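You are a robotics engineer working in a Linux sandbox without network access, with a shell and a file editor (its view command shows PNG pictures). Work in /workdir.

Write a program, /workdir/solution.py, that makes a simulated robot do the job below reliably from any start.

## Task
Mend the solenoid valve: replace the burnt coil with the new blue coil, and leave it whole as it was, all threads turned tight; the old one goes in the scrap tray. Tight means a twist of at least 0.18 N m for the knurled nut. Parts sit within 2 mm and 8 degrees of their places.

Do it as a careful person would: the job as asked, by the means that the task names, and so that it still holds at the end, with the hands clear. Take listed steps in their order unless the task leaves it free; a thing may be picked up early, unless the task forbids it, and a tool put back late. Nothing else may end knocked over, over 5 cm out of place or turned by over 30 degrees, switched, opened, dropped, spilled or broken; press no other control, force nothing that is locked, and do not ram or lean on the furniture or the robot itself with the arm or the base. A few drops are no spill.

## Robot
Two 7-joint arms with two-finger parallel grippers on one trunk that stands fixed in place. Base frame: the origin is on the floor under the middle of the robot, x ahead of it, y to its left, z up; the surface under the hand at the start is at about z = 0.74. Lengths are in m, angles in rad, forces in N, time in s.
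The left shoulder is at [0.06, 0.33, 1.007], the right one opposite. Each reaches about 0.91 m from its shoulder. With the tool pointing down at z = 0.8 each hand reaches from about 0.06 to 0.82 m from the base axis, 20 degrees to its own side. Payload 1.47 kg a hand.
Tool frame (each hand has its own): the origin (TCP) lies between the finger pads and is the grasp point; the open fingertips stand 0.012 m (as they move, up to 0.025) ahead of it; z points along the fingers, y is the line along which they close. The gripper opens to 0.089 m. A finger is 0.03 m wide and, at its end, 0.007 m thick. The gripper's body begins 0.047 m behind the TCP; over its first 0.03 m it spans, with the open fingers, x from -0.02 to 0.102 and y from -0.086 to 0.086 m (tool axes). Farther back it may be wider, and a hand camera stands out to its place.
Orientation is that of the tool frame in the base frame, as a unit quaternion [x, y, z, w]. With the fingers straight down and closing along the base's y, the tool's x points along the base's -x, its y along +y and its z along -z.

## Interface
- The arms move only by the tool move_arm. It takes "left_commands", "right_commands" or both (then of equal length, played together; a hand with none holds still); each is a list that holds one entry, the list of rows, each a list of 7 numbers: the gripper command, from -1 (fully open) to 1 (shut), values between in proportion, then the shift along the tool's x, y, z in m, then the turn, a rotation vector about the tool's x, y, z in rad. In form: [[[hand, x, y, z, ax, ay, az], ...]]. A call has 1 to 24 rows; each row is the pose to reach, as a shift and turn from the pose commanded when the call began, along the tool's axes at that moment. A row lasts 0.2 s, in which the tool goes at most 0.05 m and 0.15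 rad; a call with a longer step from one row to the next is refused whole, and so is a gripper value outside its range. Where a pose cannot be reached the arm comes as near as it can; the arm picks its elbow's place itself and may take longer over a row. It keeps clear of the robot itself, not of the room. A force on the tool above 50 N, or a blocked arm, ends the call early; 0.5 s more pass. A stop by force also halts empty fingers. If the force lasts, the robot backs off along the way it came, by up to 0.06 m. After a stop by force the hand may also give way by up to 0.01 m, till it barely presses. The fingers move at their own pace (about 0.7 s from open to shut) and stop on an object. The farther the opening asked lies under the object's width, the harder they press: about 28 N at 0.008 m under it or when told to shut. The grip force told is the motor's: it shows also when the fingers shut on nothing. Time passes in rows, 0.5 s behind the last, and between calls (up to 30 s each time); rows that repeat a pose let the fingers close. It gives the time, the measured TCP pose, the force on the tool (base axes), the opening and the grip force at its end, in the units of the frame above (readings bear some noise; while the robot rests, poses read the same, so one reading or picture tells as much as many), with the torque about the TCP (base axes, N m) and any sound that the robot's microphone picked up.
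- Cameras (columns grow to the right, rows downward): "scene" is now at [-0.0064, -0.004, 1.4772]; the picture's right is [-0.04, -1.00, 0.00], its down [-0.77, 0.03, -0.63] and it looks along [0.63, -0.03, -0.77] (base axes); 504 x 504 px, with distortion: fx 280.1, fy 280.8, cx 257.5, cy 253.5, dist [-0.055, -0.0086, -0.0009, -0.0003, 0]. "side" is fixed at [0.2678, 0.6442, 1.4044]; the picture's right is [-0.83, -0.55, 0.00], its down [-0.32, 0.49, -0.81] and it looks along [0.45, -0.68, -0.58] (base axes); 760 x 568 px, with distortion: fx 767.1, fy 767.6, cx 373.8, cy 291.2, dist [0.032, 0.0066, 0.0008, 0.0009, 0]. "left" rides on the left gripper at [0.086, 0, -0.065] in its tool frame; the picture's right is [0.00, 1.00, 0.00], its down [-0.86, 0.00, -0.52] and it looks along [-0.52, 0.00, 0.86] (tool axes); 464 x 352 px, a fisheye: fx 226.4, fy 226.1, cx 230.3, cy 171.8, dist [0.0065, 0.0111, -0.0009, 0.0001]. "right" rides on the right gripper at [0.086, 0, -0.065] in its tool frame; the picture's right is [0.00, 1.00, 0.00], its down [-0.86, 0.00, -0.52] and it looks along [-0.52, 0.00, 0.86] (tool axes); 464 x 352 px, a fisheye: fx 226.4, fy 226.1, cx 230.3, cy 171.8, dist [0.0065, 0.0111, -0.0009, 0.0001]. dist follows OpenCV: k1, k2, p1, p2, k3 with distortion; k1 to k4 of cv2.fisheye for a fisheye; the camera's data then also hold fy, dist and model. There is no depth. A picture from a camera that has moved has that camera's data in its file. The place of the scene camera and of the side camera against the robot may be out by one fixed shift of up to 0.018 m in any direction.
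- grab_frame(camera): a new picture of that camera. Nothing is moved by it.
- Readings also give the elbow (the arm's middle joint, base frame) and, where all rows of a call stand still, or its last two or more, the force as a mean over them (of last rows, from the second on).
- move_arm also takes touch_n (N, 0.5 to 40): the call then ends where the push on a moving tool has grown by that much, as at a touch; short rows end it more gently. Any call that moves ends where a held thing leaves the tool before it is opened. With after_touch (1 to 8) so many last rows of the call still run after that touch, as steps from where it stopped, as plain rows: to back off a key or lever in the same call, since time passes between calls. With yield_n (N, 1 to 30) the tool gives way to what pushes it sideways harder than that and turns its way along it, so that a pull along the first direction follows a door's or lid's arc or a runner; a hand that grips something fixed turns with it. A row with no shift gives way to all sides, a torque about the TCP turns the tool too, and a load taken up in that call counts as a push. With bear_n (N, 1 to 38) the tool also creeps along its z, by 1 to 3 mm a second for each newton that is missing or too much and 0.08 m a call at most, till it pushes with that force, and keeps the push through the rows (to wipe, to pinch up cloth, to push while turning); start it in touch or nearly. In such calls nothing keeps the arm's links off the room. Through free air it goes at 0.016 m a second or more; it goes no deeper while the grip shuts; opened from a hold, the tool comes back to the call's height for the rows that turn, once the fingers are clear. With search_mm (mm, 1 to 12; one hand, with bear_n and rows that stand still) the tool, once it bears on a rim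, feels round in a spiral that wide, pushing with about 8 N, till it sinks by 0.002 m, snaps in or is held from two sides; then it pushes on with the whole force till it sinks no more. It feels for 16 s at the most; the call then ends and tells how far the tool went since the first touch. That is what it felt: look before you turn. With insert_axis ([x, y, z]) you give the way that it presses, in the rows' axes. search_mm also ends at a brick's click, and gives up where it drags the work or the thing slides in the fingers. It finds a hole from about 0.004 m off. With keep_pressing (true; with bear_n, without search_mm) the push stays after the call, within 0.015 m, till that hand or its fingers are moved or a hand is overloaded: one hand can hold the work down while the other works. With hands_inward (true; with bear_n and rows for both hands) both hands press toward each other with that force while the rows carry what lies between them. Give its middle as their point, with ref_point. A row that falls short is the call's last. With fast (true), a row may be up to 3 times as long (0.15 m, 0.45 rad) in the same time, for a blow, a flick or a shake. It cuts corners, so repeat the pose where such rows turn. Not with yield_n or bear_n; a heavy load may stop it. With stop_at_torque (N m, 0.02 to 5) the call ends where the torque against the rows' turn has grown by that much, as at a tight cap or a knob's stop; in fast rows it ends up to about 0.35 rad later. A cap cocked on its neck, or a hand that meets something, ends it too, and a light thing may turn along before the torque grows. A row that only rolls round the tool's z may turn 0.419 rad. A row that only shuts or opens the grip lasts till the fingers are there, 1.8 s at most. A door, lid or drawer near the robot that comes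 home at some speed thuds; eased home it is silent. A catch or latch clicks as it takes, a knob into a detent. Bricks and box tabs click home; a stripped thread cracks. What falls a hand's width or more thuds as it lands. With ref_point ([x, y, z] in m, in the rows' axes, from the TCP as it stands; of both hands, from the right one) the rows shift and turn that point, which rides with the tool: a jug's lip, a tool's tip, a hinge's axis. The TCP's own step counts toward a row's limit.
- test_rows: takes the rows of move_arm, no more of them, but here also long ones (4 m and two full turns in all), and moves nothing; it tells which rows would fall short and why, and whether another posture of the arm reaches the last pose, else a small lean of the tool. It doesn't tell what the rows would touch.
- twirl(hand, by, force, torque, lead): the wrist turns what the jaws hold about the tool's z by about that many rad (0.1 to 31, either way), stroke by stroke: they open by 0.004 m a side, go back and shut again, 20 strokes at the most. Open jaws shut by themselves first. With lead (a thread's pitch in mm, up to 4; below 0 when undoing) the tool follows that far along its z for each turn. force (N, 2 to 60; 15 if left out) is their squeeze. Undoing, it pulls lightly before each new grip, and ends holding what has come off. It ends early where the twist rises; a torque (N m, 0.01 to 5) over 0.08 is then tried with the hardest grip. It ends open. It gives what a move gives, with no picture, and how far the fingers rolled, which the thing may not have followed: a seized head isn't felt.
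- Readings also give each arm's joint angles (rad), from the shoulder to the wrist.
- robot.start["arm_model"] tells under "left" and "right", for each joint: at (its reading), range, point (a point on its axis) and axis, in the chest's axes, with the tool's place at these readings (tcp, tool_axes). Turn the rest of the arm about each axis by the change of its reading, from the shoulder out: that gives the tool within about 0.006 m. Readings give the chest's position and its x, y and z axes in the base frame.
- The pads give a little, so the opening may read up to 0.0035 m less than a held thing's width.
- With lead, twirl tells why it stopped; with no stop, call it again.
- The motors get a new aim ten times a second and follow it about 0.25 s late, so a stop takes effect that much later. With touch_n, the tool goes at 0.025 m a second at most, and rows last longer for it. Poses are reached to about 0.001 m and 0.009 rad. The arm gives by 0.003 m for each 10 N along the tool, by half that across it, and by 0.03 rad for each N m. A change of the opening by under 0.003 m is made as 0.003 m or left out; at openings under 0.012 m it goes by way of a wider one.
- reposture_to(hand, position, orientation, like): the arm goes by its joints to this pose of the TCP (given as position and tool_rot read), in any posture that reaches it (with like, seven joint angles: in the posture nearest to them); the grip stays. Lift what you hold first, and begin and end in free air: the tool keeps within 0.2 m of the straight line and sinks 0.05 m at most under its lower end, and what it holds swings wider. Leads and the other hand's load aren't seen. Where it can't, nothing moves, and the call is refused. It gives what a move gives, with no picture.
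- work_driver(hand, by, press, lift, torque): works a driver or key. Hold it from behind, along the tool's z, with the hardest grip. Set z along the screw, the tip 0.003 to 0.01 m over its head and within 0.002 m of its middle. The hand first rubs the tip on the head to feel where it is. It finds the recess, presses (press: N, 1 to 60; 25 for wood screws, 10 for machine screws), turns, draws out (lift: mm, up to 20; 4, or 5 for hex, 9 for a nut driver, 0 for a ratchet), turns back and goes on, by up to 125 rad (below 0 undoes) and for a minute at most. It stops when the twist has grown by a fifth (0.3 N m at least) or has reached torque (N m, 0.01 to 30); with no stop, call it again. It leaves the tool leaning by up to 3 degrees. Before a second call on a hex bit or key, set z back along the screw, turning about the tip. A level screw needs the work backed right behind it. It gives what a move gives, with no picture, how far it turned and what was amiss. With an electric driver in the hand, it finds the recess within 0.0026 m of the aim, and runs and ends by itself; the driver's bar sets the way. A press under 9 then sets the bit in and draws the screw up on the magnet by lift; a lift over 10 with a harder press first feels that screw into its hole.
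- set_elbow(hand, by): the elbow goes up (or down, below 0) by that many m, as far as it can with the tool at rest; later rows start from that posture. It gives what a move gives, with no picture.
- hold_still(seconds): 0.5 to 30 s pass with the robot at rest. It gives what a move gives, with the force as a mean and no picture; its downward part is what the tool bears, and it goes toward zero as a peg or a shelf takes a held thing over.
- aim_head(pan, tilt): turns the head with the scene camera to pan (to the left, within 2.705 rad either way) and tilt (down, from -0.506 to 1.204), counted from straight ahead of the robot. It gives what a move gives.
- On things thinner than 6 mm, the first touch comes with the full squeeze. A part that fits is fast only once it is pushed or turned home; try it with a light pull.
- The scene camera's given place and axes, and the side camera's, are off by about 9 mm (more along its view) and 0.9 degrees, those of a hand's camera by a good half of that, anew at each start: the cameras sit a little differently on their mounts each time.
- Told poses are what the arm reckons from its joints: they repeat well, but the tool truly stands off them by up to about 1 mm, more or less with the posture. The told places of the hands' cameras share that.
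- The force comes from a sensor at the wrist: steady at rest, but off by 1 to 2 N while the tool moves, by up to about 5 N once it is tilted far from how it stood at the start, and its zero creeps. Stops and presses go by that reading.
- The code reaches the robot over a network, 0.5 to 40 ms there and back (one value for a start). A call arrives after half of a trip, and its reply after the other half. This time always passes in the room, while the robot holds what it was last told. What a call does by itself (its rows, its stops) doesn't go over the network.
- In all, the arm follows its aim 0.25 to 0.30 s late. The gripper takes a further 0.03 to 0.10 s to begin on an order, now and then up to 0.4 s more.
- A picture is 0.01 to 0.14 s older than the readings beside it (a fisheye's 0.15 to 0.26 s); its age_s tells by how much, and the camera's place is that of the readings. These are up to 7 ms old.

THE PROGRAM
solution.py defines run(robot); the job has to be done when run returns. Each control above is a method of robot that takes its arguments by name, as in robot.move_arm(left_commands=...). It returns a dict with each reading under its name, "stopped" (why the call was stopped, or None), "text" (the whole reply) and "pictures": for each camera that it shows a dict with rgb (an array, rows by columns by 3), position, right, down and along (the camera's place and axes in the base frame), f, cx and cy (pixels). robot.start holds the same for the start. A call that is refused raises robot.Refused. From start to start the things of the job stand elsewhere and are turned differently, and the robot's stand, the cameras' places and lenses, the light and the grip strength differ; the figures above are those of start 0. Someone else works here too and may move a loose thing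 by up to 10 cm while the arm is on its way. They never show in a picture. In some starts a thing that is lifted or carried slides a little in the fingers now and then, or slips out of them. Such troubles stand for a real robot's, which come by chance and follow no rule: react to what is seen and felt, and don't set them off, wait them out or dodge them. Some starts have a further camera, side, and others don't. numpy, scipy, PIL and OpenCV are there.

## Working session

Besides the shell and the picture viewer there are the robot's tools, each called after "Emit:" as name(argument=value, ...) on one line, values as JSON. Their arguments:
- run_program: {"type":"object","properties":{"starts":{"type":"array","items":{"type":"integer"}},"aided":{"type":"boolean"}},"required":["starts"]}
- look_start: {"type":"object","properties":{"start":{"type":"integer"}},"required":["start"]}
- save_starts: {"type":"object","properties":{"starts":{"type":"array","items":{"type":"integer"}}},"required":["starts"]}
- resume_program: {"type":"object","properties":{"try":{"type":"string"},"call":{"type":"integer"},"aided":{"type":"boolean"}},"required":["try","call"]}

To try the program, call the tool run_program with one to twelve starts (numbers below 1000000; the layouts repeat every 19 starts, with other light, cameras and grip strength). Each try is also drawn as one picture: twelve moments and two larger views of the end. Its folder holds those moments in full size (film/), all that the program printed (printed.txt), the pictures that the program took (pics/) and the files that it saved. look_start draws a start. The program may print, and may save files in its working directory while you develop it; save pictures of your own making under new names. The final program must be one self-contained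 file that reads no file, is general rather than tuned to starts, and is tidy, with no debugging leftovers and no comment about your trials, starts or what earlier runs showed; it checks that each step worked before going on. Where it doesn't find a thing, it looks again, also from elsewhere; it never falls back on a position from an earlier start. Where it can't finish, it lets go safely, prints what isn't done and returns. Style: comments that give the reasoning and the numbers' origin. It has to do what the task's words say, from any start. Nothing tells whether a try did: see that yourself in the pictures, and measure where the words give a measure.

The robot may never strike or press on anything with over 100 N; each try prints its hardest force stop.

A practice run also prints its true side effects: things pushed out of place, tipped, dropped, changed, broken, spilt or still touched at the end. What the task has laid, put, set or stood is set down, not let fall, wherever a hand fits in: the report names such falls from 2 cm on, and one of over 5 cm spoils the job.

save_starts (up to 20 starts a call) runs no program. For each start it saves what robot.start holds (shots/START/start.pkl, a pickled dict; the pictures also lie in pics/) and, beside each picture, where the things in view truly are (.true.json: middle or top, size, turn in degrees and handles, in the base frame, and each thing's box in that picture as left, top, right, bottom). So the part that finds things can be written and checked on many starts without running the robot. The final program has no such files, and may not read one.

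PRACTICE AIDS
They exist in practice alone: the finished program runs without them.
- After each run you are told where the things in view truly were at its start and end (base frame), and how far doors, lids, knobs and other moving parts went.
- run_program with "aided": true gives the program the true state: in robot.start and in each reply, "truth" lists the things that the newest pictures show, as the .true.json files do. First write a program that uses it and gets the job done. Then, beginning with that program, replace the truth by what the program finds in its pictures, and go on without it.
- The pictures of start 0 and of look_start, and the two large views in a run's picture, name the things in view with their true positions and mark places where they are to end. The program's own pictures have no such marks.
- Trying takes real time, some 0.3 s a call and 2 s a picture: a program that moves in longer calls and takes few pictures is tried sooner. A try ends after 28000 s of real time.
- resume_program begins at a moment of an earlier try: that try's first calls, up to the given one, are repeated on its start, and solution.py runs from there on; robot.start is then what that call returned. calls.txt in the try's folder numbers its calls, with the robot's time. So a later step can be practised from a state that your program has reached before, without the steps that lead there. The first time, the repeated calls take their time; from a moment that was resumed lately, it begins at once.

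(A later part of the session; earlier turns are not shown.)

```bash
        heights = self.fixed.copy()
        if self.tray:
            heights[footprint(*self.tray, np.add(TRAY_EXTENT, 0.003)) & ~footprint(*self.tray, np.subtract(TRAY_EXTENT, 0.008))] = TRAY_RIM
        for thing in self.things:
            if thing is not without and all(arm.held is not thing for arm in self.arms):
                cover = footprint(thing.foot, thing.yaw, np.add(thing.part.extent, 0.002))
                heights[cover] = np.maximum(heights[cover], thing.foot[2] - self.table + thing.part.face)
                if thing.part is BRIDGE:
                    heights[footprint(thing.foot, thing.yaw, (0.007, 0.018))] = thing.foot[2] - self.table + BRIDGE.height
        return heights

    def clearance(self, heights, points, place, yaw, tilt):
        points = place + points @ hand_axes(yaw, tilt).T
        return np.min(points[:, 2] - self.table - heights[cells(points)])

    def travel(self, arm, place, yaw, tilt=0.0):
        """Takes the hand up, across and down to a pose, as low as clears all that is known by 22 mm."""
        for other in self.arms:
            if other is not arm:
                self.park(other)
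        yaw = arm.bearing(place) + arm.roll(place, yaw)
        points = hand_underside(arm.opening)
        if arm.held:
            length, width = arm.held.part.extent
            sheet = np.array([(x, y, 0) for x in np.linspace(-length, length, 15) for y in np.linspace(-width, width, 5)])
            points = np.vstack([points, arm.held.offset + sheet @ spin(arm.yaw + arm.held.twist).T @ arm.axes])
        heights = np.maximum(self.heights(), NEW_COIL.height)  # a loose coil may stand anywhere by now
        for z in np.arange(place[2], self.table + 0.35, 0.005):
            start = np.r_[arm.within_reach(at_height(arm.place, max(z, arm.place[2])), arm.yaw, arm.tilt), arm.yaw, arm.tilt]
            end = np.r_[arm.within_reach(at_height(place, z), yaw, tilt), yaw, tilt]
            if all(self.clearance(heights, points, pose[:3], *pose[3:]) > 0.022 for pose in np.linspace(start, end, 40)):
                break
        if start[2] > arm.place[2] + 0.001:
            arm.move(start[:3])
        arm.move(end[:3], yaw, tilt)
        if z > place[2]:
            arm.move(place)

    def park(self, arm):
        if not arm.parked:
            arm.move(arm.within_reach(at_height(arm.place, max(arm.place[2], self.table + 0.18)), arm.yaw, arm.tilt))
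            arm.move(arm.within_reach(at_height(arm.place - 0.08 * heading(arm.bearing(arm.place)), self.table + 0.28)), tilt=0.0)
            arm.park()

    def nearest(self, place):
        return min(self.arms, key=lambda arm: arm.stretch(place))

    def look_down(self, arm, place, height=0.16):
        """A picture of a place from nearly straight above, where nothing hides or leans over it."""
        heights, points = self.heights(), hand_underside(arm.opening)
        poses = []
        for yaw in np.arange(0, 2 * PI, 15 * DEGREE):
            wanted = at_height(place + 0.06 * heading(yaw), self.table + height + 0.03 * bool(arm.held))  # the camera is 86 mm out
            spot = arm.within_reach(wanted)
            if arm.reaches(spot, yaw) and self.clearance(heights, points, spot, yaw, 0.0) > 0.022:
                turn = abs(arm.bearing(spot) + arm.roll(spot, yaw) - arm.yaw)
                poses.append((100 * apart(spot, wanted) + turn + arm.awkwardness(spot, yaw), tuple(spot), yaw))
        if not poses:
            raise Mishap('there is no room to look from')
        _, spot, yaw = min(poses)
        self.travel(arm, np.array(spot), yaw, arm.tilt if arm.held and abs(arm.tilt) > 0.04 else 0.0)
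        return arm.look()

    def overview(self):
        """A picture from the head, with the arms out of the way."""
        for arm in self.arms:
            self.park(arm)
        picture = self.robot.grab_frame(camera='scene')['pictures']['scene']
        pose = picture['position'] + self.scene_shift, told_axes(picture)
        if self.scene_gain is None:
            self.scene_gain = white_balance(Shot(picture, 1, *pose).sample(GRID[40:200, 120:400] + self.table * UP))
        return Shot(picture, self.scene_gain, *pose)

    def sweep(self):
        """Pictures of the whole table, one after the other: from the head, then from the hands."""
        yield self.overview()
        for x, y in ((0.65, 0.1), (0.65, -0.15), (0.45, -0.15), (0.45, 0.1), (0.55, 0.35)):
            place = np.array([x, y, self.table])
            yield self.look_down(self.nearest(place), place, 0.26)

    # ------------------------------------------------------------------------------ getting to know the bench

    def survey(self):
        for arm in self.arms:
            arm.park()
        scene = self.overview()
        self.map_table(scene)
        stems = next((tops for shot in self.sweep() if (tops := find_nuts(shot, self.table + NUT_TOP)) is not None), None)
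        if stems is None:
            raise Stuck('the valve was not found')
        self.fixed[footprint(stems.mean(0), 0, (0.08, 0.08))] = NUT_TOP + 0.002
        self.arms.sort(key=lambda arm: arm.stretch(stems.mean(0)))
        snaps = self.learn_camera(self.arms[0], stems)
        self.feel_height(self.arms[0])
        self.arms[0].calibrate(snaps, self.table + NUT_TOP)
        stems = self.arms[0].stems
        self.learn_camera(self.arms[1], stems)
        self.middle = at_height(stems.mean(0), self.table)
        seen = find_nuts(scene, self.table + NUT_TOP)
        if seen is not None:
            self.scene_shift = at_height(self.middle - seen.mean(0), 0)
        scene.position += self.scene_shift
        self.map_table(scene)
        self.map_valve([self.arms[0].shot(*snap) for snap in snaps], stems)

    def map_table(self, scene):
        """Notes where the table is bare, and the leaflet, a white sheet that rises 1.75 in 1."""
        rgb = scene.sample(GRID + self.table * UP)
        white = (rgb.min(-1) > 125).astype(np.uint8)
        self.bare = matches(rgb, 'table') & (white == 0)
        white = cv2.morphologyEx(white, cv2.MORPH_CLOSE, np.ones((9, 9), np.uint8))
        white = cv2.morphologyEx(white, cv2.MORPH_OPEN, np.ones((33, 33), np.uint8))
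        sheet = np.zeros_like(white)
        for contour in cv2.findContours(white, cv2.RETR_EXTERNAL, cv2.CHAIN_APPROX_SIMPLE)[0]:
            if GRID[contour[..., 1].max(), 0, 0] > 0.9:  # it stands at the back
                cv2.fillConvexPoly(sheet, cv2.convexHull(contour), 1)
        self.fixed = np.minimum(1.75 * CELL * cv2.distanceTransform(cv2.dilate(sheet, np.ones((5, 5), np.uint8)), cv2.DIST_L2, 5), 0.28)

    def learn_camera(self, arm, stems):
        """Looks at the nuts from all round and from two heights, and calibrates the arm's camera."""
        arm.stems, snaps = at_height(stems.mean(0), 0) + (stems - stems.mean(0)) * [1, 1, 0], []
        for height, roll in ((0.22, 40), (0.155, 40), (0.155, 115), (0.155, 200), (0.155, 295), (0.22, 250), (0.22, 130), (0.16, 75)):
            place = arm.within_reach(at_height(arm.stems.mean(0), self.table + height))
            self.travel(arm, place, arm.bearing(place) - arm.inward * roll * DEGREE)
            snaps.append(arm.snap())
            if len(snaps) == 1 and (seen := find_nuts(arm.shot(*snaps[0]), self.table + NUT_TOP)) is not None:
                arm.stems = seen
            agreed = arm.calibrate(snaps, self.table + NUT_TOP)
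        if agreed < 6:
            raise Stuck(f'the {arm.side} camera could not be calibrated')
        return snaps

    def feel_height(self, arm):
        """Touches the top of a nut, which gives the table's height as this arm reckons it."""
        place = at_height(min(arm.stems, key=arm.stretch), self.table + NUT_TOP + fingertips(0.014) + 0.02)
        yaw = self.nut_yaw(arm, place)
        arm.grip(0.014)
        self.travel(arm, place, yaw)
        arm.settle(place)
        if not arm.rise(-0.04, 3):
            raise Stuck('the nut is not where it was seen')
        self.table = arm.place[2] - fingertips(0.014) - NUT_TOP
        arm.move(place)
        arm.grip(WIDEST)

    def map_valve(self, shots, stems):
        """Tells the burnt coil, and the way that the connectors point, by the brown connector."""
        def brown(k, yaw):
            points = at_height(stems[k], self.table + BODY_TOP + 0.019) + np.array([[(0.029, y, 0) for y in (-0.004, 0, 0.004)]]) @ spin(yaw).T
            return sum(matches(shot.sample(points), 'brown').mean() for shot in shots if (shot.position - points[0, 1]) @ heading(yaw) > 0)

        line = direction(stems[1] - stems[0])
        votes, self.burnt, self.facing = max((brown(k, yaw), k, yaw) for k in (0, 1) for yaw in (line - PI / 2, line + PI / 2))
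        if votes < 1:
            raise Stuck('no burnt coil was seen on the valve')
        for middle, extent, height in ((self.middle, (0.015, 0.105), 0.012), (self.middle + 0.005 * heading(self.facing), (0.036, 0.08), BODY_TOP),
                                       (stems[1 - self.burnt], (0.022, 0.022), BRIDGE_SEAT), *((stem, (0.008, 0.008), STUD_TOP) for stem in stems)):
            self.fixed[footprint(middle, self.facing, extent)] = height
        self.nuts = [Thing('nut', NUT, at_height(stem, self.table + NUT_SEAT), 0.0) for stem in stems]
        self.bridge = Thing('bridge', BRIDGE, self.middle + BRIDGE_SEAT * UP, line)
        self.ring = Thing('seal ring', RING, at_height(stems[self.burnt], self.table + RING_SEAT), 0.0)
        self.old_coil = Thing('burnt coil', OLD_COIL, at_height(stems[self.burnt], self.table + BODY_TOP), self.facing)
        self.things = [*self.nuts, self.bridge, self.ring, self.old_coil]

    def find_new_coil(self):
        """Finds it before anything is taken apart."""
        self.new_coil = Thing('new coil', NEW_COIL, self.middle, 0.0, seated=False)
        self.locate(self.new_coil, known=False)
        self.things.append(self.new_coil)

    def find_tray(self, arm=None):
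        """Finds the scrap tray, the only red patch of its size; with an arm, from above by its camera."""
        def seen_in(shot):
            patches = shot.patches('red', self.table + 0.8 * TRAY_RIM, 0.006)
            if patches:
                self.tray = patches[0][0], patches[0][2]
            return patches and patches[0][1] > 0.85 * 4 * np.prod(TRAY_EXTENT)

        if arm and any(seen_in(self.look_down(arm, self.tray[0], 0.22)) for _ in range(3)):
            return
        if not any(seen_in(shot) for shot in self.sweep()):
            raise Stuck('the scrap tray was not found')

    # ------------------------------------------------------------------------------ finding a loose part

    def candidates(self, thing, shot):
        """Places of patches that have the thing's colour and are no other known thing."""
        part = thing.part
        size = 4 * np.prod(part.extent)
        z = self.table + part.face
        others = [shot.onto(other.foot + other.part.face * UP, z) for other in self.things if other is not thing and other.part.colour == part.colour]
        return [at_height(place, self.table) for place, area, _ in shot.patches(part.colour, z, 0.15 * size)
                if area < 3 * size and self.fixed[cells(place)] < 0.03 + STUD_TOP * (apart(place, self.middle) < 0.12)
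                and all(apart(place, other) > 0.02 for other in others)]

    def inspect(self, thing, place, arm=None):
        """Looks down on a place; True if the thing was measured there or near it."""
        for _ in range(2):
            shot = self.look_down(arm or self.nearest(place), place)
            for guess in sorted(self.candidates(thing, shot), key=lambda guess: apart(guess, place))[:3]:
                seen = thing.part.measure(shot, guess, thing.yaw, 0.025, PI)
                if seen:
                    near, place = apart(seen[0], place) < 0.03, seen[0]
                    thing.foot, thing.yaw, thing.astray = *seen, False
                    if near:
                        return True
                    break
            else:
                return False
        return True

    def locate(self, thing, known=True, arm=None):
        """Measures a loose part where it was last, or else searches the table for it."""
        if known and self.inspect(thing, thing.foot, arm):
            return
        for shot in self.sweep():
            if any(self.inspect(thing, place) for place in self.candidates(thing, shot)[:3]):
                return
        raise Stuck(f'the {thing.name} was not found')

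    # ------------------------------------------------------------------------------ taking and setting down

    def hand_yaws(self, arm, thing, foot, tilt, opening):
        """The yaws, with their cost, at which the arm can have its fingers round the thing at foot."""
        heights, points = self.heights(thing), hand_underside(opening)
        placed = Thing(thing.name, thing.part, foot, 0.0)
        hover = (thing.part.height - thing.part.tips + 0.012) * UP

        def cost(yaw):
            place = placed.grasp(yaw, tilt)
            if not (arm.reaches(place, yaw, tilt) and arm.reaches(place + hover, yaw, tilt)):
                return np.inf
            return arm.awkwardness(place, yaw) if self.clearance(heights, points, place, yaw, tilt) > -0.0005 else np.inf

        return cost

    def plan(self, thing, arms, goal, goal_yaw=None, tilts=(0.0,)):
        """The best way to take the thing so that it can be put at goal: (arm, yaw, tilt) or None."""
        part, ways = thing.part, []
        all_round = np.arange(0, 2 * PI, 10 * DEGREE)
        for tilt in tilts:
            for rank, arm in enumerate(arms):
                here, there = (self.hand_yaws(arm, thing, foot, tilt, part.width + 0.012 - 0.006 * (part.height < 0.02)) for foot in (thing.foot, goal))
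                anyhow = min(map(there, all_round))
                for yaw in thing.yaw + np.array([-PI / 2, PI / 2]) if part is BRIDGE else all_round:
                    cost = here(yaw) + (anyhow if goal_yaw is None else there(yaw + goal_yaw - thing.yaw)) + 3 * rank
                    if part is NEW_COIL:  # the camera should see the connector
                        cost += 4 * max(0, abs(wrap(yaw + PI - thing.yaw)) - 1.2)
                    ways.append((cost, rank, yaw))
            cost, rank, yaw = min(ways)
            if cost < np.inf:
                return arms[rank], yaw, tilt
        return None

    def measure_held(self, arm, slack=1e-6):
        """Measures how the held part lies in the fingers."""
        thing = arm.held
        shot = arm.look()
        arm.rebase()
        swing = 12 * DEGREE if thing.part.period else 0.0
        seen = thing.part.measure(shot, arm.place + arm.axes @ thing.offset, arm.yaw + thing.twist, 0.01, swing, slack)
        if seen:
            thing.offset, thing.twist = (seen[0] - arm.place) @ arm.axes, seen[1] - arm.yaw
        return seen

    def hold(self, arm, thing):
        """Shuts the fingers on the thing, which still rests where it was."""
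        arm.grip(thing.part.squeeze)
        thing.width = arm.read('grip_width')
        if abs(thing.width - thing.part.width) > 0.002:
            raise Mishap(f'the fingers missed the {thing.name}')
        arm.held, thing.seated = thing, False
        thing.offset, thing.twist = (thing.foot - arm.read('position')) @ arm.axes, thing.yaw - arm.yaw

    def reach_for(self, arm, thing, yaw, tilt=0.0):
        """Brings the open fingers round the thing, after a last look from just above it."""
        part = thing.part
        above = (part.height - part.tips + 0.012) * UP
        opening = part.width + 0.012 - 0.006 * (part.height < 0.02)
        self.travel(arm, thing.grasp(yaw, tilt) + above + 0.01 * UP, yaw, tilt)
        arm.grip(opening + 0.02)
        yaw = arm.yaw
        seen = part.measure(arm.look(), thing.foot, thing.yaw, 0.008, 8 * DEGREE)
        if seen and not thing.seated:
            yaw += (seen[1] - thing.yaw) * (part is BRIDGE)
            thing.foot, thing.yaw = seen
        elif not thing.seated:
            raise Mishap(f'the {thing.name} is no longer where it was seen')
        elif seen:
            thing.foot = seen[0]
        arm.grip(opening)
        place = thing.grasp(yaw, tilt)
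        arm.settle(place + above, yaw)
        # The ring is only 5 mm thick, so the fingers feel for what it lies on and rise from there.
        touched = arm.rise(-above[2] - 0.002 * (part is RING), 3)
        if touched and arm.place[2] > place[2] + 0.002:
            raise Mishap(f'the fingers met something on the way to the {thing.name}')
        if touched:
            place[2] = arm.place[2] + 0.0008
        arm.settle(place, yaw)

    def lift(self, arm):
        """Lifts the held part off the table, or clear of the studs, unless something holds it back."""
        thing = arm.held
        on_stem = min(apart(thing.foot, place) for place in (*arm.stems, self.middle)) < 0.01
        top = self.table + STUD_TOP + 0.008 if on_stem else 0
        if arm.rise(max(0.015, top - thing.foot[2]), 12):
            raise Mishap(f'the {thing.name} does not come free')

    def take(self, arm, thing, yaw, tilt=0.0):
        self.reach_for(arm, thing, yaw, tilt)
        self.hold(arm, thing)
        self.measure_held(arm)
        self.lift(arm)

    def let_go(self, arm):
        thing, arm.held = arm.held, None
        thing.foot, thing.yaw = arm.read('position') + arm.axes @ thing.offset, arm.yaw + thing.twist
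        arm.grip(thing.part.width + 0.008)
        arm.rise(thing.part.height - thing.part.tips + 0.015, 8)

    def free_spot(self, thing, near):
        """The nearest place to near with room for the thing and the hand round it."""
        heights = self.heights(thing)
        room, room_for_hand = (CELL * cv2.distanceTransform(free.astype(np.uint8), cv2.DIST_L2, 5)
                               for free in (self.bare & (heights == 0), heights < 0.06))
        usable = (room > thing.part.extent[0] + 0.04) & (room_for_hand > 0.125)
        distance = np.where(usable, np.linalg.norm(GRID - at_height(near, 0), axis=-1), np.inf)
        if distance.min() == np.inf:
            raise Stuck('there is no room on the table')
        return at_height(GRID.reshape(-1, 3)[distance.argmin()], self.table)

    def bench_spot(self, arm, thing):
        return self.free_spot(thing, self.middle - 0.17 * heading(arm.bearing(self.middle)))

    def set_down(self, arm, foot):
        """Lowers the held part until it touches, and lets go if that is at foot; True if so."""
        thing = arm.held
        tilt = arm.tilt if abs(arm.tilt) > 0.04 else 0.0
        cost = self.hand_yaws(arm, thing, foot, tilt, thing.part.width + 0.008)
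        yaws = arm.yaw + np.arange(-PI, PI, 10 * DEGREE)
        if thing.part is BRIDGE:
            yaws = yaws[np.abs(yaws - arm.yaw) < 1]
        yaw = min(yaws, key=lambda yaw: cost(yaw) + 0.5 * abs(yaw - arm.yaw))
        self.travel(arm, foot + 0.045 * UP - hand_axes(yaw, tilt) @ thing.offset, yaw, tilt)
        touched = arm.rise(-0.052, 3)
        if not touched or (arm.place + arm.axes @ thing.offset)[2] > foot[2] + 0.008:
            arm.rise(0.03, 8)
            return False
        self.let_go(arm)
        thing.foot[2] = foot[2]
        return True

    def put_aside(self, arm, near=None):
        """Sets the held part down on a spot that is seen to be bare just now."""
        thing = arm.held
        for _ in range(TRIES):
            spot = self.bench_spot(arm, thing) if near is None else self.free_spot(thing, near)
            around = footprint(spot, 0, np.full(2, min(thing.part.extent[0] + 0.02, 0.05)))
            shot = self.look_down(arm, spot)
            if matches(shot.sample((GRID[around] + self.table * UP)[None]), 'table').mean() > 0.95 and self.set_down(arm, spot):
                return
            self.bare[footprint(spot, 0, (0.03, 0.03))] = False
        raise Stuck(f'no place was found to set the {thing.name} down')

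    def fetch(self, thing, arms, goal, goal_yaw=None):
        """Takes the thing so that it can be put at goal, and returns the arm that holds it.

        What none of these arms reaches both here and there is first stood between the two arms.
        """
        for _ in range(3):
            if not thing.seated:
                self.locate(thing, arm=arms[0] if arms[0].stretch(thing.foot + 0.1 * UP) < REACH else None)
            way = self.plan(thing, arms, goal, goal_yaw)
            if way:
                self.take(way[0], thing, *way[1:])
                return way[0]
            between = self.free_spot(thing, np.array([0.45, 0.0, 0.0]))
            way = self.plan(thing, self.arms, between, tilts=DEGREE * np.array([0, 10, -10, 20, -20, 30, -30, 40, -40]))
            if not way:
                break
            self.take(way[0], thing, *way[1:])
            self.put_aside(way[0], between)
        raise Stuck(f'the {thing.name} is out of reach')

    # ------------------------------------------------------------------------------ work on the stems

    def worker(self, place):
        """The arm for a place on the valve: the nearer one to the valve, if it reaches."""
        place = at_height(place, self.table + STUD_TOP + 0.055)
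        return self.arms[0] if self.arms[0].stretch(place) <= REACH else self.nearest(place)

    def nut_yaw(self, arm, place):
        """The middle of a stroke: the fingers close across the line of the stems."""
        line = direction(arm.stems[1] - arm.stems[0])
        yaw = min((line, line + PI), key=lambda yaw: arm.awkwardness(place, yaw))
        return arm.bearing(place) + arm.roll(place, yaw)

    def fit(self, arm, seat, yaw):
        """Lowers the held part over the studs to its seat, at this yaw of the part (of the hand, if it is round)."""
        thing = arm.held
        part = thing.part

        def pose(z):
            hand_yaw = yaw - thing.twist * bool(part.period)
            place = at_height(seat, z) - hand_axes(hand_yaw) @ thing.offset
            return place, arm.bearing(place) + arm.roll(place, hand_yaw)

        above = self.table + STUD_TOP + 0.005
        self.travel(arm, *pose(above))
        for attempt in range(4):
            self.measure_held(arm)
            arm.settle(*pose(above))
            arm.rise(seat[2] - above - 0.004, 4)
            high = (arm.place + arm.axes @ thing.offset)[2] - seat[2]
            if high < 0.0025:
                return
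            arm.rise(above - seat[2] - high, 12)
        raise Mishap(f'the {thing.name} does not go onto the stem')

    def stroke(self, arm, place, yaw, turn, **options):
        """Opens, swings back to yaw, grips the nut and turns it, following its thread. Returns
        the force before the grip, the place reached, and whether the twist ended the turn."""
        def swing(opening, start, end, rows):
            return [(opening, *np.split(start + (end - start) * k / rows, [3])[:1], start[3] + (end[3] - start[3]) * k / rows, 0.0) for k in range(1, rows + 1)]

        free = NUT.width + 0.006
        here, back = np.r_[place, arm.yaw], np.r_[place, yaw]
        arm.play(swing(arm.opening, here, here, 1) + swing(free, here, here, 1) + swing(free, here, back, 4))
        force = arm.read('ft_force')
        arm.grip(NUT.squeeze)
        end = back + [0, 0, PITCH * turn / (2 * PI), turn]
        stopped = arm.play(swing(NUT.squeeze, back, end, 10 if options else 4), **options)
        return force, place + PITCH * (arm.yaw - yaw) / (2 * PI) * UP, stopped

    def threaded(self, arm, place, force):
        """Pulls 3 mm on the gripped nut: a thread answers with 8 N, a free nut with under 1 N."""
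        arm.move(place + 0.003 * UP, rest=2)
        return np.linalg.norm(arm.read('ft_force') - force) > 2.5

    def unscrew(self, arm, nut):
        middle = self.nut_yaw(arm, nut.foot)
        self.reach_for(arm, nut, middle)
        place = nut.grasp(middle, 0.0)
        for _ in range(45):  # six turns take 27 strokes
            force, place, _ = self.stroke(arm, place, middle - STROKE / 2, STROKE)
            if abs(arm.read('grip_width') - NUT.width) > 0.002:
                raise Mishap('the fingers missed the nut')
            nut.foot = place - (NUT.tips + fingertips(NUT.width)) * UP
            if not self.threaded(arm, place, force):
                nut.foot = nut.foot + 0.003 * UP
                self.hold(arm, nut)
                return self.lift(arm)
        raise Stuck('a nut does not come off')

    def run_down(self, arm, k):
        """Starts the held nut on its stud and turns it until it meets the bridge."""
        nut, stem = arm.held, arm.stems[k]
        middle = self.nut_yaw(arm, stem)
        self.fit(arm, at_height(stem, self.table + STUD_TOP - 0.001), middle + STROKE / 2)
        # The first stroke turns about the nut's own axis, wherever that is in the fingers.
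        foot = at_height(stem, (arm.place + arm.axes @ nut.offset)[2] - 0.0006)
        yaws = np.linspace(arm.yaw, middle - STROKE / 2, 12)
        arm.play([(NUT.squeeze, foot - hand_axes(yaw) @ nut.offset, yaw, 0.0) for yaw in yaws], stop_at_torque=0.1)
        arm.held = None
        nut.foot = at_height(stem, self.table + STUD_TOP - 0.001)
        place = nut.grasp(middle, 0.0)
        for count in range(40):
            force, place, stopped = self.stroke(arm, place, middle + STROKE / 2, -STROKE, stop_at_torque=0.1)
            nut.foot = place - (NUT.tips + fingertips(NUT.width)) * UP
            if stopped and nut.foot[2] < self.table + NUT_SEAT + 0.002:
                break
            if count == 4 and not self.threaded(arm, place, force):
                raise Mishap('the nut has not caught its thread')
        else:
            raise Mishap('the nut does not come down on the bridge')
        nut.foot[2], nut.seated = self.table + NUT_SEAT, True
        arm.grip(NUT.width + 0.006)
        arm.rise(0.03, 8)

    def tighten(self, k):
        """Turns a seated nut in small steps, reading the twist at rest, until that is enough."""
        def twist():
            readings = []
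            for _ in range(3):
                arm.move(arm.place, rest=1)
                readings.append(arm.read('ft_torque')[2])
            return np.mean(readings)

        nut = self.nuts[k]
        arm = self.worker(nut.foot)
        middle = self.nut_yaw(arm, nut.foot)
        self.reach_for(arm, nut, middle)
        place = nut.grasp(middle, 0.0)
        for _ in range(3):
            arm.move(place, middle + STROKE / 2)
            zero, felt = twist(), 0.0
            arm.grip(NUT.squeeze)
            while felt < TWIST and arm.yaw > middle - STROKE / 2:
                # The joint stiffens by about 1 N m a rad; each step goes half of what is missing.
                arm.move(place, arm.yaw - np.clip((TWIST - felt) / 2, 0.02, 0.1))
                felt = twist() - zero
            arm.grip(NUT.width + 0.006)
            if felt >= TWIST:
                arm.move(place, middle)
                arm.rise(0.03, 8)
                return
        raise Mishap('the nut does not get tight')

    # ------------------------------------------------------------------------------ the steps

    def remove_nut(self, k):
        nut = self.nuts[k]
        if nut.seated:
            arm = self.worker(nut.foot)
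            self.unscrew(arm, nut)
            self.put_aside(arm)

    def remove(self, thing):
        if thing.seated:
            arm = self.worker(thing.foot)
            self.fetch(thing, [arm], self.bench_spot(arm, thing))
            self.put_aside(arm)

    def scrap(self):
        arm = self.fetch(self.old_coil, self.arms, at_height(self.tray[0], self.table + TRAY_FLOOR))
        self.find_tray(arm)
        if not self.set_down(arm, at_height(self.tray[0], self.table + TRAY_FLOOR)):
            raise Mishap('the burnt coil did not come down on the floor of the tray')

    def install(self, thing, height):
        place = self.middle if thing is self.bridge else self.arms[0].stems[self.burnt]
        arm = self.worker(place)
        seat = at_height(arm.stems.mean(0) if thing is self.bridge else arm.stems[self.burnt], self.table + height)
        line = direction(arm.stems[1] - arm.stems[0])
        yaw = {BRIDGE: line, NEW_COIL: line + PI / 2 * np.sign(wrap(self.facing - line))}.get(thing.part)
        self.fetch(thing, [arm], seat, yaw)
        if yaw is None:
            yaw = min(np.arange(0, 2 * PI, 10 * DEGREE), key=self.hand_yaws(arm, thing, seat, 0.0, thing.part.width + 0.008))
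        self.fit(arm, seat, yaw)
        self.let_go(arm)
        thing.foot, thing.seated = seat, True

    def install_nut(self, k):
        nut = self.nuts[k]
        arm = self.worker(self.arms[0].stems[k])
        self.fetch(nut, [arm], at_height(arm.stems[k], self.table + STUD_TOP + 0.01))
        self.run_down(arm, k)

    def back_off(self):
        """After a mishap: sets down what is held, or opens the empty hand and raises it."""
        for arm in self.arms:
            if arm.held:
                arm.rise(0.02, 8)
                self.put_aside(arm)
            elif not arm.parked:
                arm.grip(min(arm.read('grip_width') + 0.008, WIDEST))
                arm.rise(0.04, 8)

    def attempt(self, step, *arguments):
        for tries in range(TRIES):
            try:
                if tries:
                    self.back_off()
                return step(*arguments)
            except Mishap as mishap:
                print(f'Trying again: {mishap}.')
                reason = mishap
        raise Stuck(reason)

    def steps(self):
        """What is to be done, in order: (words for it, function, arguments)."""
        return [('find the valve', self.survey), ('find the scrap tray', self.find_tray), ('find the new coil', self.find_new_coil),
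                ('take off the first nut', lambda: self.remove_nut(0)), ('take off the second nut', lambda: self.remove_nut(1)),
                ('take off the bridge', lambda: self.remove(self.bridge)), ('take off the seal ring', lambda: self.remove(self.ring)),
                ('put the burnt coil in the scrap tray', self.scrap),
                ('fit the new coil', lambda: self.install(self.new_coil, BODY_TOP)),
                ('fit the seal ring', lambda: self.install(self.ring, RING_SEAT)),
                ('fit the bridge', lambda: self.install(self.bridge, BRIDGE_SEAT)),
                ('screw on the first nut', lambda: self.install_nut(0)), ('screw on the second nut', lambda: self.install_nut(1)),
                ('tighten the first nut', lambda: self.tighten(0)), ('tighten the second nut', lambda: self.tighten(1))]


def run(robot):
    job = Job(robot)
    steps = job.steps()
    try:
        while steps:
            job.attempt(steps[0][1])
            steps.pop(0)
        print('The valve is mended.')
    except (Stuck, robot.Refused) as reason:
        print(f'Stopped, because {reason}. Not done: {"; ".join(words for words, _ in steps)}.')
    try:
        job.back_off()
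        for arm in job.arms:
            job.park(arm)
    except (Mishap, Stuck, robot.Refused) as reason:
        print(f'The hands could not be cleared: {reason}.')
E
cat > d_dev.py <<'E'


# ===== development logging (not part of the final program)
import functools, pickle, traceback
_F = open('dev.txt', 'w', buffering=1)
_state = dict(depth=0, truth={}, n=0, clock=0)
np.set_printoptions(precision=4, suppress=True, linewidth=250)
def _s(x):
    if isinstance(x, Arm): return x.side[0].upper()
    if isinstance(x, Thing): return x.name
    if isinstance(x, (Shot, dict)): return type(x).__name__
    if isinstance(x, (list, tuple)): return '(' + ' '.join(map(_s, x[:6])) + ')'
    if isinstance(x, np.ndarray): return str(x.ravel()[:6])
    if isinstance(x, (float, np.floating)): return '%.4f' % x
    if callable(x): return 'fn'
    return str(x)
def _log(*a): print(' ' * _state['depth'] + ' '.join(map(str, a)), file=_F)
def _trace(cls, name, after=None):
    f = getattr(cls, name)
    @functools.wraps(f)
    def g(self, *a, **k):
        _log(f"[{_state['n']} t{_state['clock']:.0f}]", name, *map(_s, a), *[f'{x}={_s(y)}' for x, y in k.items()])
        _state['depth'] += 1
        try:
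            r = f(self, *a, **k)
            if r is not None or after: _log('->', _s(r), after(self, *a) if after else '')
            return r
        except (Mishap, Stuck) as e:
            if not hasattr(e, 'told'): _log('!!', type(e).__name__, e); e.told = 1
            raise
        finally: _state['depth'] -= 1
    setattr(cls, name, g)
def _truth(thing):
    key = {'nut': 'knurled nut', 'bridge': 'clamp bridge', 'seal ring': 'ring', 'burnt coil': 'burnt coil', 'new coil': 'blue coil'}[thing.name]
    return ' T ' + '; '.join(f"{t['centre']} {t['yaw']} {t.get('tilt')}" for t in _state['truth'] or [] if key in t['name'])
for _n in 'survey learn_camera find_tray find_new_coil locate fetch take put_aside set_down fit unscrew run_down tighten remove scrap install install_nut back_off plan lift let_go overview reach_for'.split() + EXTRA_TRACE:
    _trace(Job, _n)
_trace(Job, 'feel_height', lambda j, a: j.table)
_trace(Job, 'map_valve', lambda j, *a: (j.burnt, j.facing, [(a.side, a.stems[:, :2].ravel(), a.mount - a.told_mount) for a in j.arms]))
_trace(Job, 'inspect', lambda j, t, *a: f'{t.foot} {np.degrees(t.yaw):.1f}' + _truth(t))
_trace(Job, 'hold', lambda j, a, t: f"w {t.width} f {a.read('finger_force')}")
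_trace(Job, 'measure_held', lambda j, a, *r: f'off {a.held.offset * 1000} tw {np.degrees(a.held.twist):.1f}' + _truth(a.held))
_trace(Arm, 'rise', lambda a, *r: f"{a.read('position')} F {a.read('ft_force')} q2 {a.read('joint angles')[2]}")
_refine, _search = Part.refine, Part.search
def _r(self, *a):
    r = _refine(self, *a); _state['q'] = r[0]; return r
def _se(self, *a):
    r = _search(self, *a); _state['s'] = r[0]; return r
Part.refine, Part.search = _r, _se
_measure = Part.measure
_shots = []
def _m(self, shot, *a, **k):
    r = _measure(self, shot, *a, **k)
    if _state.get('cal') is None:
        _log('m', self.colour, 'pic', _state.get('pic'), _s(a), '-> %.2f %.2f' % (_state['s'], _state['q']), _s(r))
        _shots.append(dict(colour=self.colour, n=_state.get('pic'), lens=shot.lens, gain=(shot.rgb.sum((0, 1)) / shot.lens['rgb'].sum((0, 1))), position=shot.position, axes=shot.axes, args=a, result=r, truth=_state['truth'], by=[f.name for f in traceback.extract_stack() if f.name != 'g'][-2]))
    return r
Part.measure = _m
_cal = Arm.calibrate
def _c(self, *a):
    _state['cal'] = 1
    r = _cal(self, *a); _state['cal'] = None
    _log('cal', len(a[0]), r); return r
Arm.calibrate = _c
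class _Proxy:
    def __init__(s, robot): s._r = robot; s.start = robot.start; s.Refused = robot.Refused
    def __getattr__(s, name):
        def call(**k):
            _state['n'] += 1
            try: r = getattr(s._r, name)(**k)
            except s.Refused as e:
                _log('REFUSED', name, e); raise
            _state['clock'] = r.get('clock', _state['clock'])
            if name == 'grab_frame': _state['truth'] = r.get('truth'); _state['pic'] = _state['n']
            if r.get('stopped') and 'touch' not in r['stopped'] and 'push' not in r['stopped']: _log('STOP', _state['n'], r['stopped'][:110])
            for line in r.get('text', '').split('\n'):
                if any(w in line for w in ('sound', 'heard', 'thud', 'crack', 'click', 'short')): _log('TEXT', _state['n'], line[:160])
            return r
        return call
_run = run
def run(robot):
    try: _run(_Proxy(robot))
    except Exception:
        _log(traceback.format_exc()); raise
    finally:
        pickle.dump(_shots, open('shots.pkl', 'wb'))
E
cat > build.sh <<'E'
#!/bin/bash
cd /workdir/src
if [ "$1" = final ]; then cat a_vision.py b_motion.py c_job.py > ../solution.py
else (cat a_vision.py b_motion.py c_job.py; echo "EXTRA_TRACE = '$EXTRA'.split()"; cat d_dev.py $1) > ../solution.py; fi
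python3 -m pyflakes ../solution.py 2>/dev/null; python3 -c "import ast;ast.parse(open('/workdir/solution.py').read())"; wc -l ../solution.py
E
chmod +x build.sh; ./build.sh; python3 --version
```

```text
1199 ../solution.py
Python 3.13.15
```

Emit:
run_program(starts=[0], aided=true)

```text
start 0: the program ran to its end; ended at 1773 s after 1526 calls; force stops 0; side effects: none; picture: runs/018_start0/film.png
truly, at the start (base frame, m): grey coil middle [0.62, 0.151, 0.801], turned -90.0 degrees; blue coil middle [0.716, 0.081, 0.761], turned 28.0 degrees; clamp bridge middle [0.627, 0.115, 0.838], turned -90.0 degrees; knurled nut middle [0.627, 0.151, 0.84], turned -90.0 degrees; knurled nut middle [0.627, 0.079, 0.84], turned -90.0 degrees; burnt coil middle [0.62, 0.079, 0.801], turned -90.0 degrees; scrap tray inside top [0.61, -0.075, 0.744], turned -111.0 degrees; scrap tray middle [0.61, -0.075, 0.755], turned -111.0 degrees; ribbed parts board middle [0.627, 0.345, 0.75], turned -90.0 degrees
truly, at the end (base frame, m): grey coil middle [0.62, 0.151, 0.801], turned -90.0 degrees; blue coil middle [0.62, 0.079, 0.801], turned -89.0 degrees; clamp bridge middle [0.628, 0.115, 0.838], turned -91.0 degrees; knurled nut middle [0.627, 0.151, 0.84], turned -109.0 degrees; knurled nut middle [0.627, 0.079, 0.84], turned -77.0 degrees; burnt coil middle [0.604, -0.071, 0.765], turned -105.0 degrees; scrap tray inside top [0.61, -0.075, 0.744], turned -111.0 degrees; ribbed parts board middle [0.627, 0.345, 0.75], turned -90.0 degrees; scrap tray middle [0.61, -0.075, 0.755], turned -111.0 degrees
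Trying again: the nut does not go onto the stem.
Trying again: the nut does not get tight.
Trying again: the nut does not get tight.
The valve is mended.
```

```bash
cd /workdir; wc -l src/*.py runs/018_start0/dev.txt; cut -c1-210 runs/018_start0/dev.txt | grep -v -e ' cal ' -e 'plan' -e 'lift' | sed -n '1,130p'
```

```text
  282 src/a_vision.py
  187 src/b_motion.py
  643 src/c_job.py
   86 src/d_dev.py
  430 runs/018_start0/dev.txt
 1628 total
[0 t0] survey
 [2 t5] overview
  -> Shot 
 [3 t5] overview
  -> Shot 
 [4 t5] learn_camera L [0.6325 0.0713 0.848  0.6338 0.1438 0.848 ]
  -> ((dict [0.6339 0.1078 0.9606]) (dict [0.635  0.1155 0.8958]) (dict [0.6324 0.1141 0.8959]) (dict [0.6276 0.1154 0.8961]) (dict [0.6274 0.115  0.8956]) (dict [0.6273 0.1148 0.9606])) 
 [29 t35] feel_height L
  [36 t43] rise -0.0400 3
   STOP 37 stopped in row 2 (left hand): the force on the tool changed by as much as was asked; the commanded pose now li
   -> True [0.627  0.152  0.8732] F [-0.1  0.3  0.9] q2 -0.051
  -> None 0.7402363756653548
 [39 t47] learn_camera R [0.6269 0.079  0.     0.6272 0.151  0.    ]
  -> ((dict [0.5951 0.0906 0.9593]) (dict [0.6112 0.0996 0.8939]) (dict [0.6092 0.1005 0.8936]) (dict [0.6095 0.1013 0.8944]) (dict [0.6095 0.1011 0.8942]) (dict [0.5952 0.0903 0.9588])) 
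 [67 t80] map_valve (Shot Shot Shot Shot Shot Shot) [0.6269 0.079  0.     0.6272 0.151  0.    ]
  -> None (0, np.float64(3.137235741455096), [('left', array([0.6269, 0.079 , 0.6272, 0.151 ]), array([ 0.0015,  0.0004, -0.0116,  0.0139,  0.0024,  0.0006])), ('right', array([0.6268, 0.0791, 0.6268, 0.1511]),
[67 t80] find_tray
 [67 t80] overview
  -> Shot 
[71 t85] find_new_coil
 [71 t85] locate new coil known=False
  [71 t85] overview
   -> Shot 
  [72 t85] inspect new coil [0.7188 0.0763 0.7402]
   m blue pic 75 ([0.7175 0.0825 0.7402] 0.0000 0.0250 3.1416) -> 0.84 0.60 ([0.713  0.0871 0.7402] -1.0986)
   -> True [0.713  0.0871 0.7402] -62.9 T [0.716, 0.081, 0.761] 28.0 0
[75 t88] unscrew L nut
 [75 t88] reach_for L nut 1.5664
  m brass pic 79 ([0.6269 0.079  0.8322] 0.0000 0.0080 0.1396) -> 0.81 0.63 ([0.6274 0.0787 0.8322] -0.0000)
  [84 t98] rise -0.0250 3
   -> False [0.6266 0.0782 0.8603] F [0.7 0.2 0.1] q2 0.159
 [197 t258] hold L nut
  -> None w 0.0285 f 22.1
  [198 t258] rise 0.0150 12
   -> False [0.6276 0.0795 0.8858] F [ 0.6  0.5 -1.4] q2 0.049
[199 t259] put_aside L
 [203 t264] set_down L [0.4675 0.175  0.7402]
  [205 t266] rise -0.0520 3
   STOP 206 stopped in row 2 (left hand): the force on the tool changed by as much as was asked; the commanded pose now li
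   -> True [0.4676 0.1755 0.7682] F [ 0.4  0.9 -0.3] q2 0.103
  [206 t269] let_go L
   [207 t270] rise 0.0280 8
    -> False [0.4673 0.1759 0.7965] F [ 0.4  0.7 -0.8] q2 0.112
  -> True 
[208 t272] unscrew L nut
 [208 t272] reach_for L nut 1.5664
  m brass pic 213 ([0.6272 0.151  0.8322] 0.0000 0.0080 0.1396) -> 0.81 0.64 ([0.6273 0.1506 0.8322] 0.0000)
  [218 t282] rise -0.0250 3
   -> False [0.6273 0.1502 0.8599] F [ 0.4  0.5 -0.6] q2 0.077
 [331 t441] hold L nut
  -> None w 0.0285 f 27.2
  [332 t442] rise 0.0150 12
   -> False [0.6269 0.1507 0.8862] F [ 0.2  0.6 -1.5] q2 -0.047
[333 t443] put_aside L
 [337 t448] set_down L [0.48   0.2425 0.7402]
  [339 t450] rise -0.0520 3
   STOP 340 stopped in row 2 (left hand): the force on the tool changed by as much as was asked; the commanded pose now li
   -> True [0.4792 0.2427 0.7687] F [-0.4  0.8  0.5] q2 -0.017
  [340 t453] let_go L
   [341 t454] rise 0.0280 8
    -> False [0.4801 0.2428 0.797 ] F [ 0.2  0.7 -0.7] q2 -0.016
  -> True 
[342 t456] remove bridge
 [342 t456] fetch bridge (L) [0.4425 0.0675 0.7402]
   -> (L 3.1372 0.0000) 
  [342 t456] take L bridge 3.1372 0.0000
   [342 t456] reach_for L bridge 3.1372 0.0000
    m red pic 347 ([0.627  0.115  0.8272] 1.5664 0.0080 0.1396) -> 0.54 0.32 ([0.6263 0.1142 0.8272] 1.5787)
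    [349 t464] rise -0.0270 3
     -> False [0.6267 0.1145 0.8599] F [ 0.   0.9 -0.6] q2 -0.079
   [354 t470] hold L bridge
    -> None w 0.014 f 28.1
   [355 t471] measure_held L
    m red pic 357 ([0.6264 0.1145 0.8272] 1.5665 0.0100 0.2094 0.0000) -> 0.59 0.35 ([0.6256 0.1144 0.8272] 1.5654)
    -> ([0.6256 0.1144 0.8272] 1.5654) off [-0.855   0.2162 33.2568] tw -90.1 T [0.626, 0.115, 0.839] -90.0 0
    [357 t472] rise 0.0210 12
     -> False [0.626  0.1137 0.8813] F [ 0.2  0.7 -1.1] q2 -0.082
  -> L 
 [358 t473] put_aside L
  [362 t478] set_down L [0.4425 0.0675 0.7402]
   [364 t480] rise -0.0520 3
    STOP 365 stopped in row 2 (left hand): the force on the tool changed by as much as was asked; the commanded pose now li
    -> True [0.4426 0.0667 0.7732] F [ 0.   1.5 -0.3] q2 0.143
   [365 t483] let_go L
    [366 t484] rise 0.0300 8
     -> False [0.4417 0.0668 0.8031] F [ 0.2  1.1 -0.5] q2 0.159
   -> True 
[367 t486] remove seal ring
 [367 t486] fetch seal ring (L) [0.4    0.19   0.7402]
   -> (L 1.2217 0.0000) 
  [367 t486] take L seal ring 1.2217 0.0000
   [367 t486] reach_for L seal ring 1.2217 0.0000
    m green pic 373 ([0.6269 0.079  0.8222] 0.0000 0.0080 0.1396) -> 0.60 0.44 ([0.6267 0.0794 0.8222] 0.0000)
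    [378 t496] rise -0.0182 3
     -> False [0.627  0.0786 0.8459] F [ 0.5  0.8 -0.4] q2 0.084
   [383 t502] hold L seal ring
    -> None w 0.0269 f 17.6
   [384 t503] measure_held L
    m green pic 386 ([0.6267 0.0794 0.8222] 0.0000 0.0100 0.0000 0.0000) -> 0.48 0.35 ([0.6268 0.0793 0.8222] 0.0000)
    -> ([0.6268 0.0793 0.8222] 0.0000) off [-0.2891  0.0019 25.4634] tw -69.9 T [0.627, 0.151, 0.824] -91.0 0; [0.627, 0.079, 0.825] -93.0 0
    [386 t504] rise 0.0260 12
     -> False [0.626  0.0795 0.8733] F [ 0.5  1.1 -0.7] q2 0.093
  -> L 
 [387 t506] put_aside L
  [391 t511] set_down L [0.4    0.19   0.7402]
   [393 t513] rise -0.0520 3
    STOP 394 stopped in row 2 (left hand): the force on the tool changed by as much as was asked; the commanded pose now li
    -> True [0.399  0.1898 0.7654] F [ 0.4  0.9 -0.5] q2 0.124
   [394 t516] let_go L
    [395 t517] rise 0.0192 8
     -> False [0.3994 0.1898 0.7846] F [ 0.1  0.9 -0.5] q2 0.131
   -> True 
[396 t518] scrap
 [396 t518] fetch burnt coil (L R) [ 0.6139 -0.0762  0.7442]
   -> (L 1.2217 0.0000) 
  [396 t518] take L burnt coil 1.2217 0.0000
   [396 t518] reach_for L burnt coil 1.2217 0.0000
    m brown pic 402 ([0.6269 0.079  0.7802] 3.1372 0.0080 0.1396) -> 0.52 0.19 None
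    [407 t530] rise -0.0300 3
     -> False [0.6266 0.0792 0.8274] F [ 0.1  1.  -0.2] q2 0.143
   [412 t536] hold L burnt coil
    -> None w 0.0378 f 28.0
   [413 t537] measure_held L
    m brown pic 415 ([0.627  0.079  0.7802] 3.1372 0.0100 0.2094 0.0000) -> 0.39 0.21 ([0.6273 0.0786 0.7802] 2.9324)
    -> ([0.6273 0.0786 0.7802] 2.9324) off [ 0.1847 -0.3574 47.7638] tw 98.0 T [0.62, 0.079, 0.801] -90.0 0
    [415 t538] rise 0.0680 12
     -> False [0.6265 0.079  0.8961] F [ 0.2  1.1 -2.1] q2 0.159
  -> L 
 [416 t541] find_tray L
 [420 t545] set_down L [ 0.6104 -0.0739  0.7442]
```

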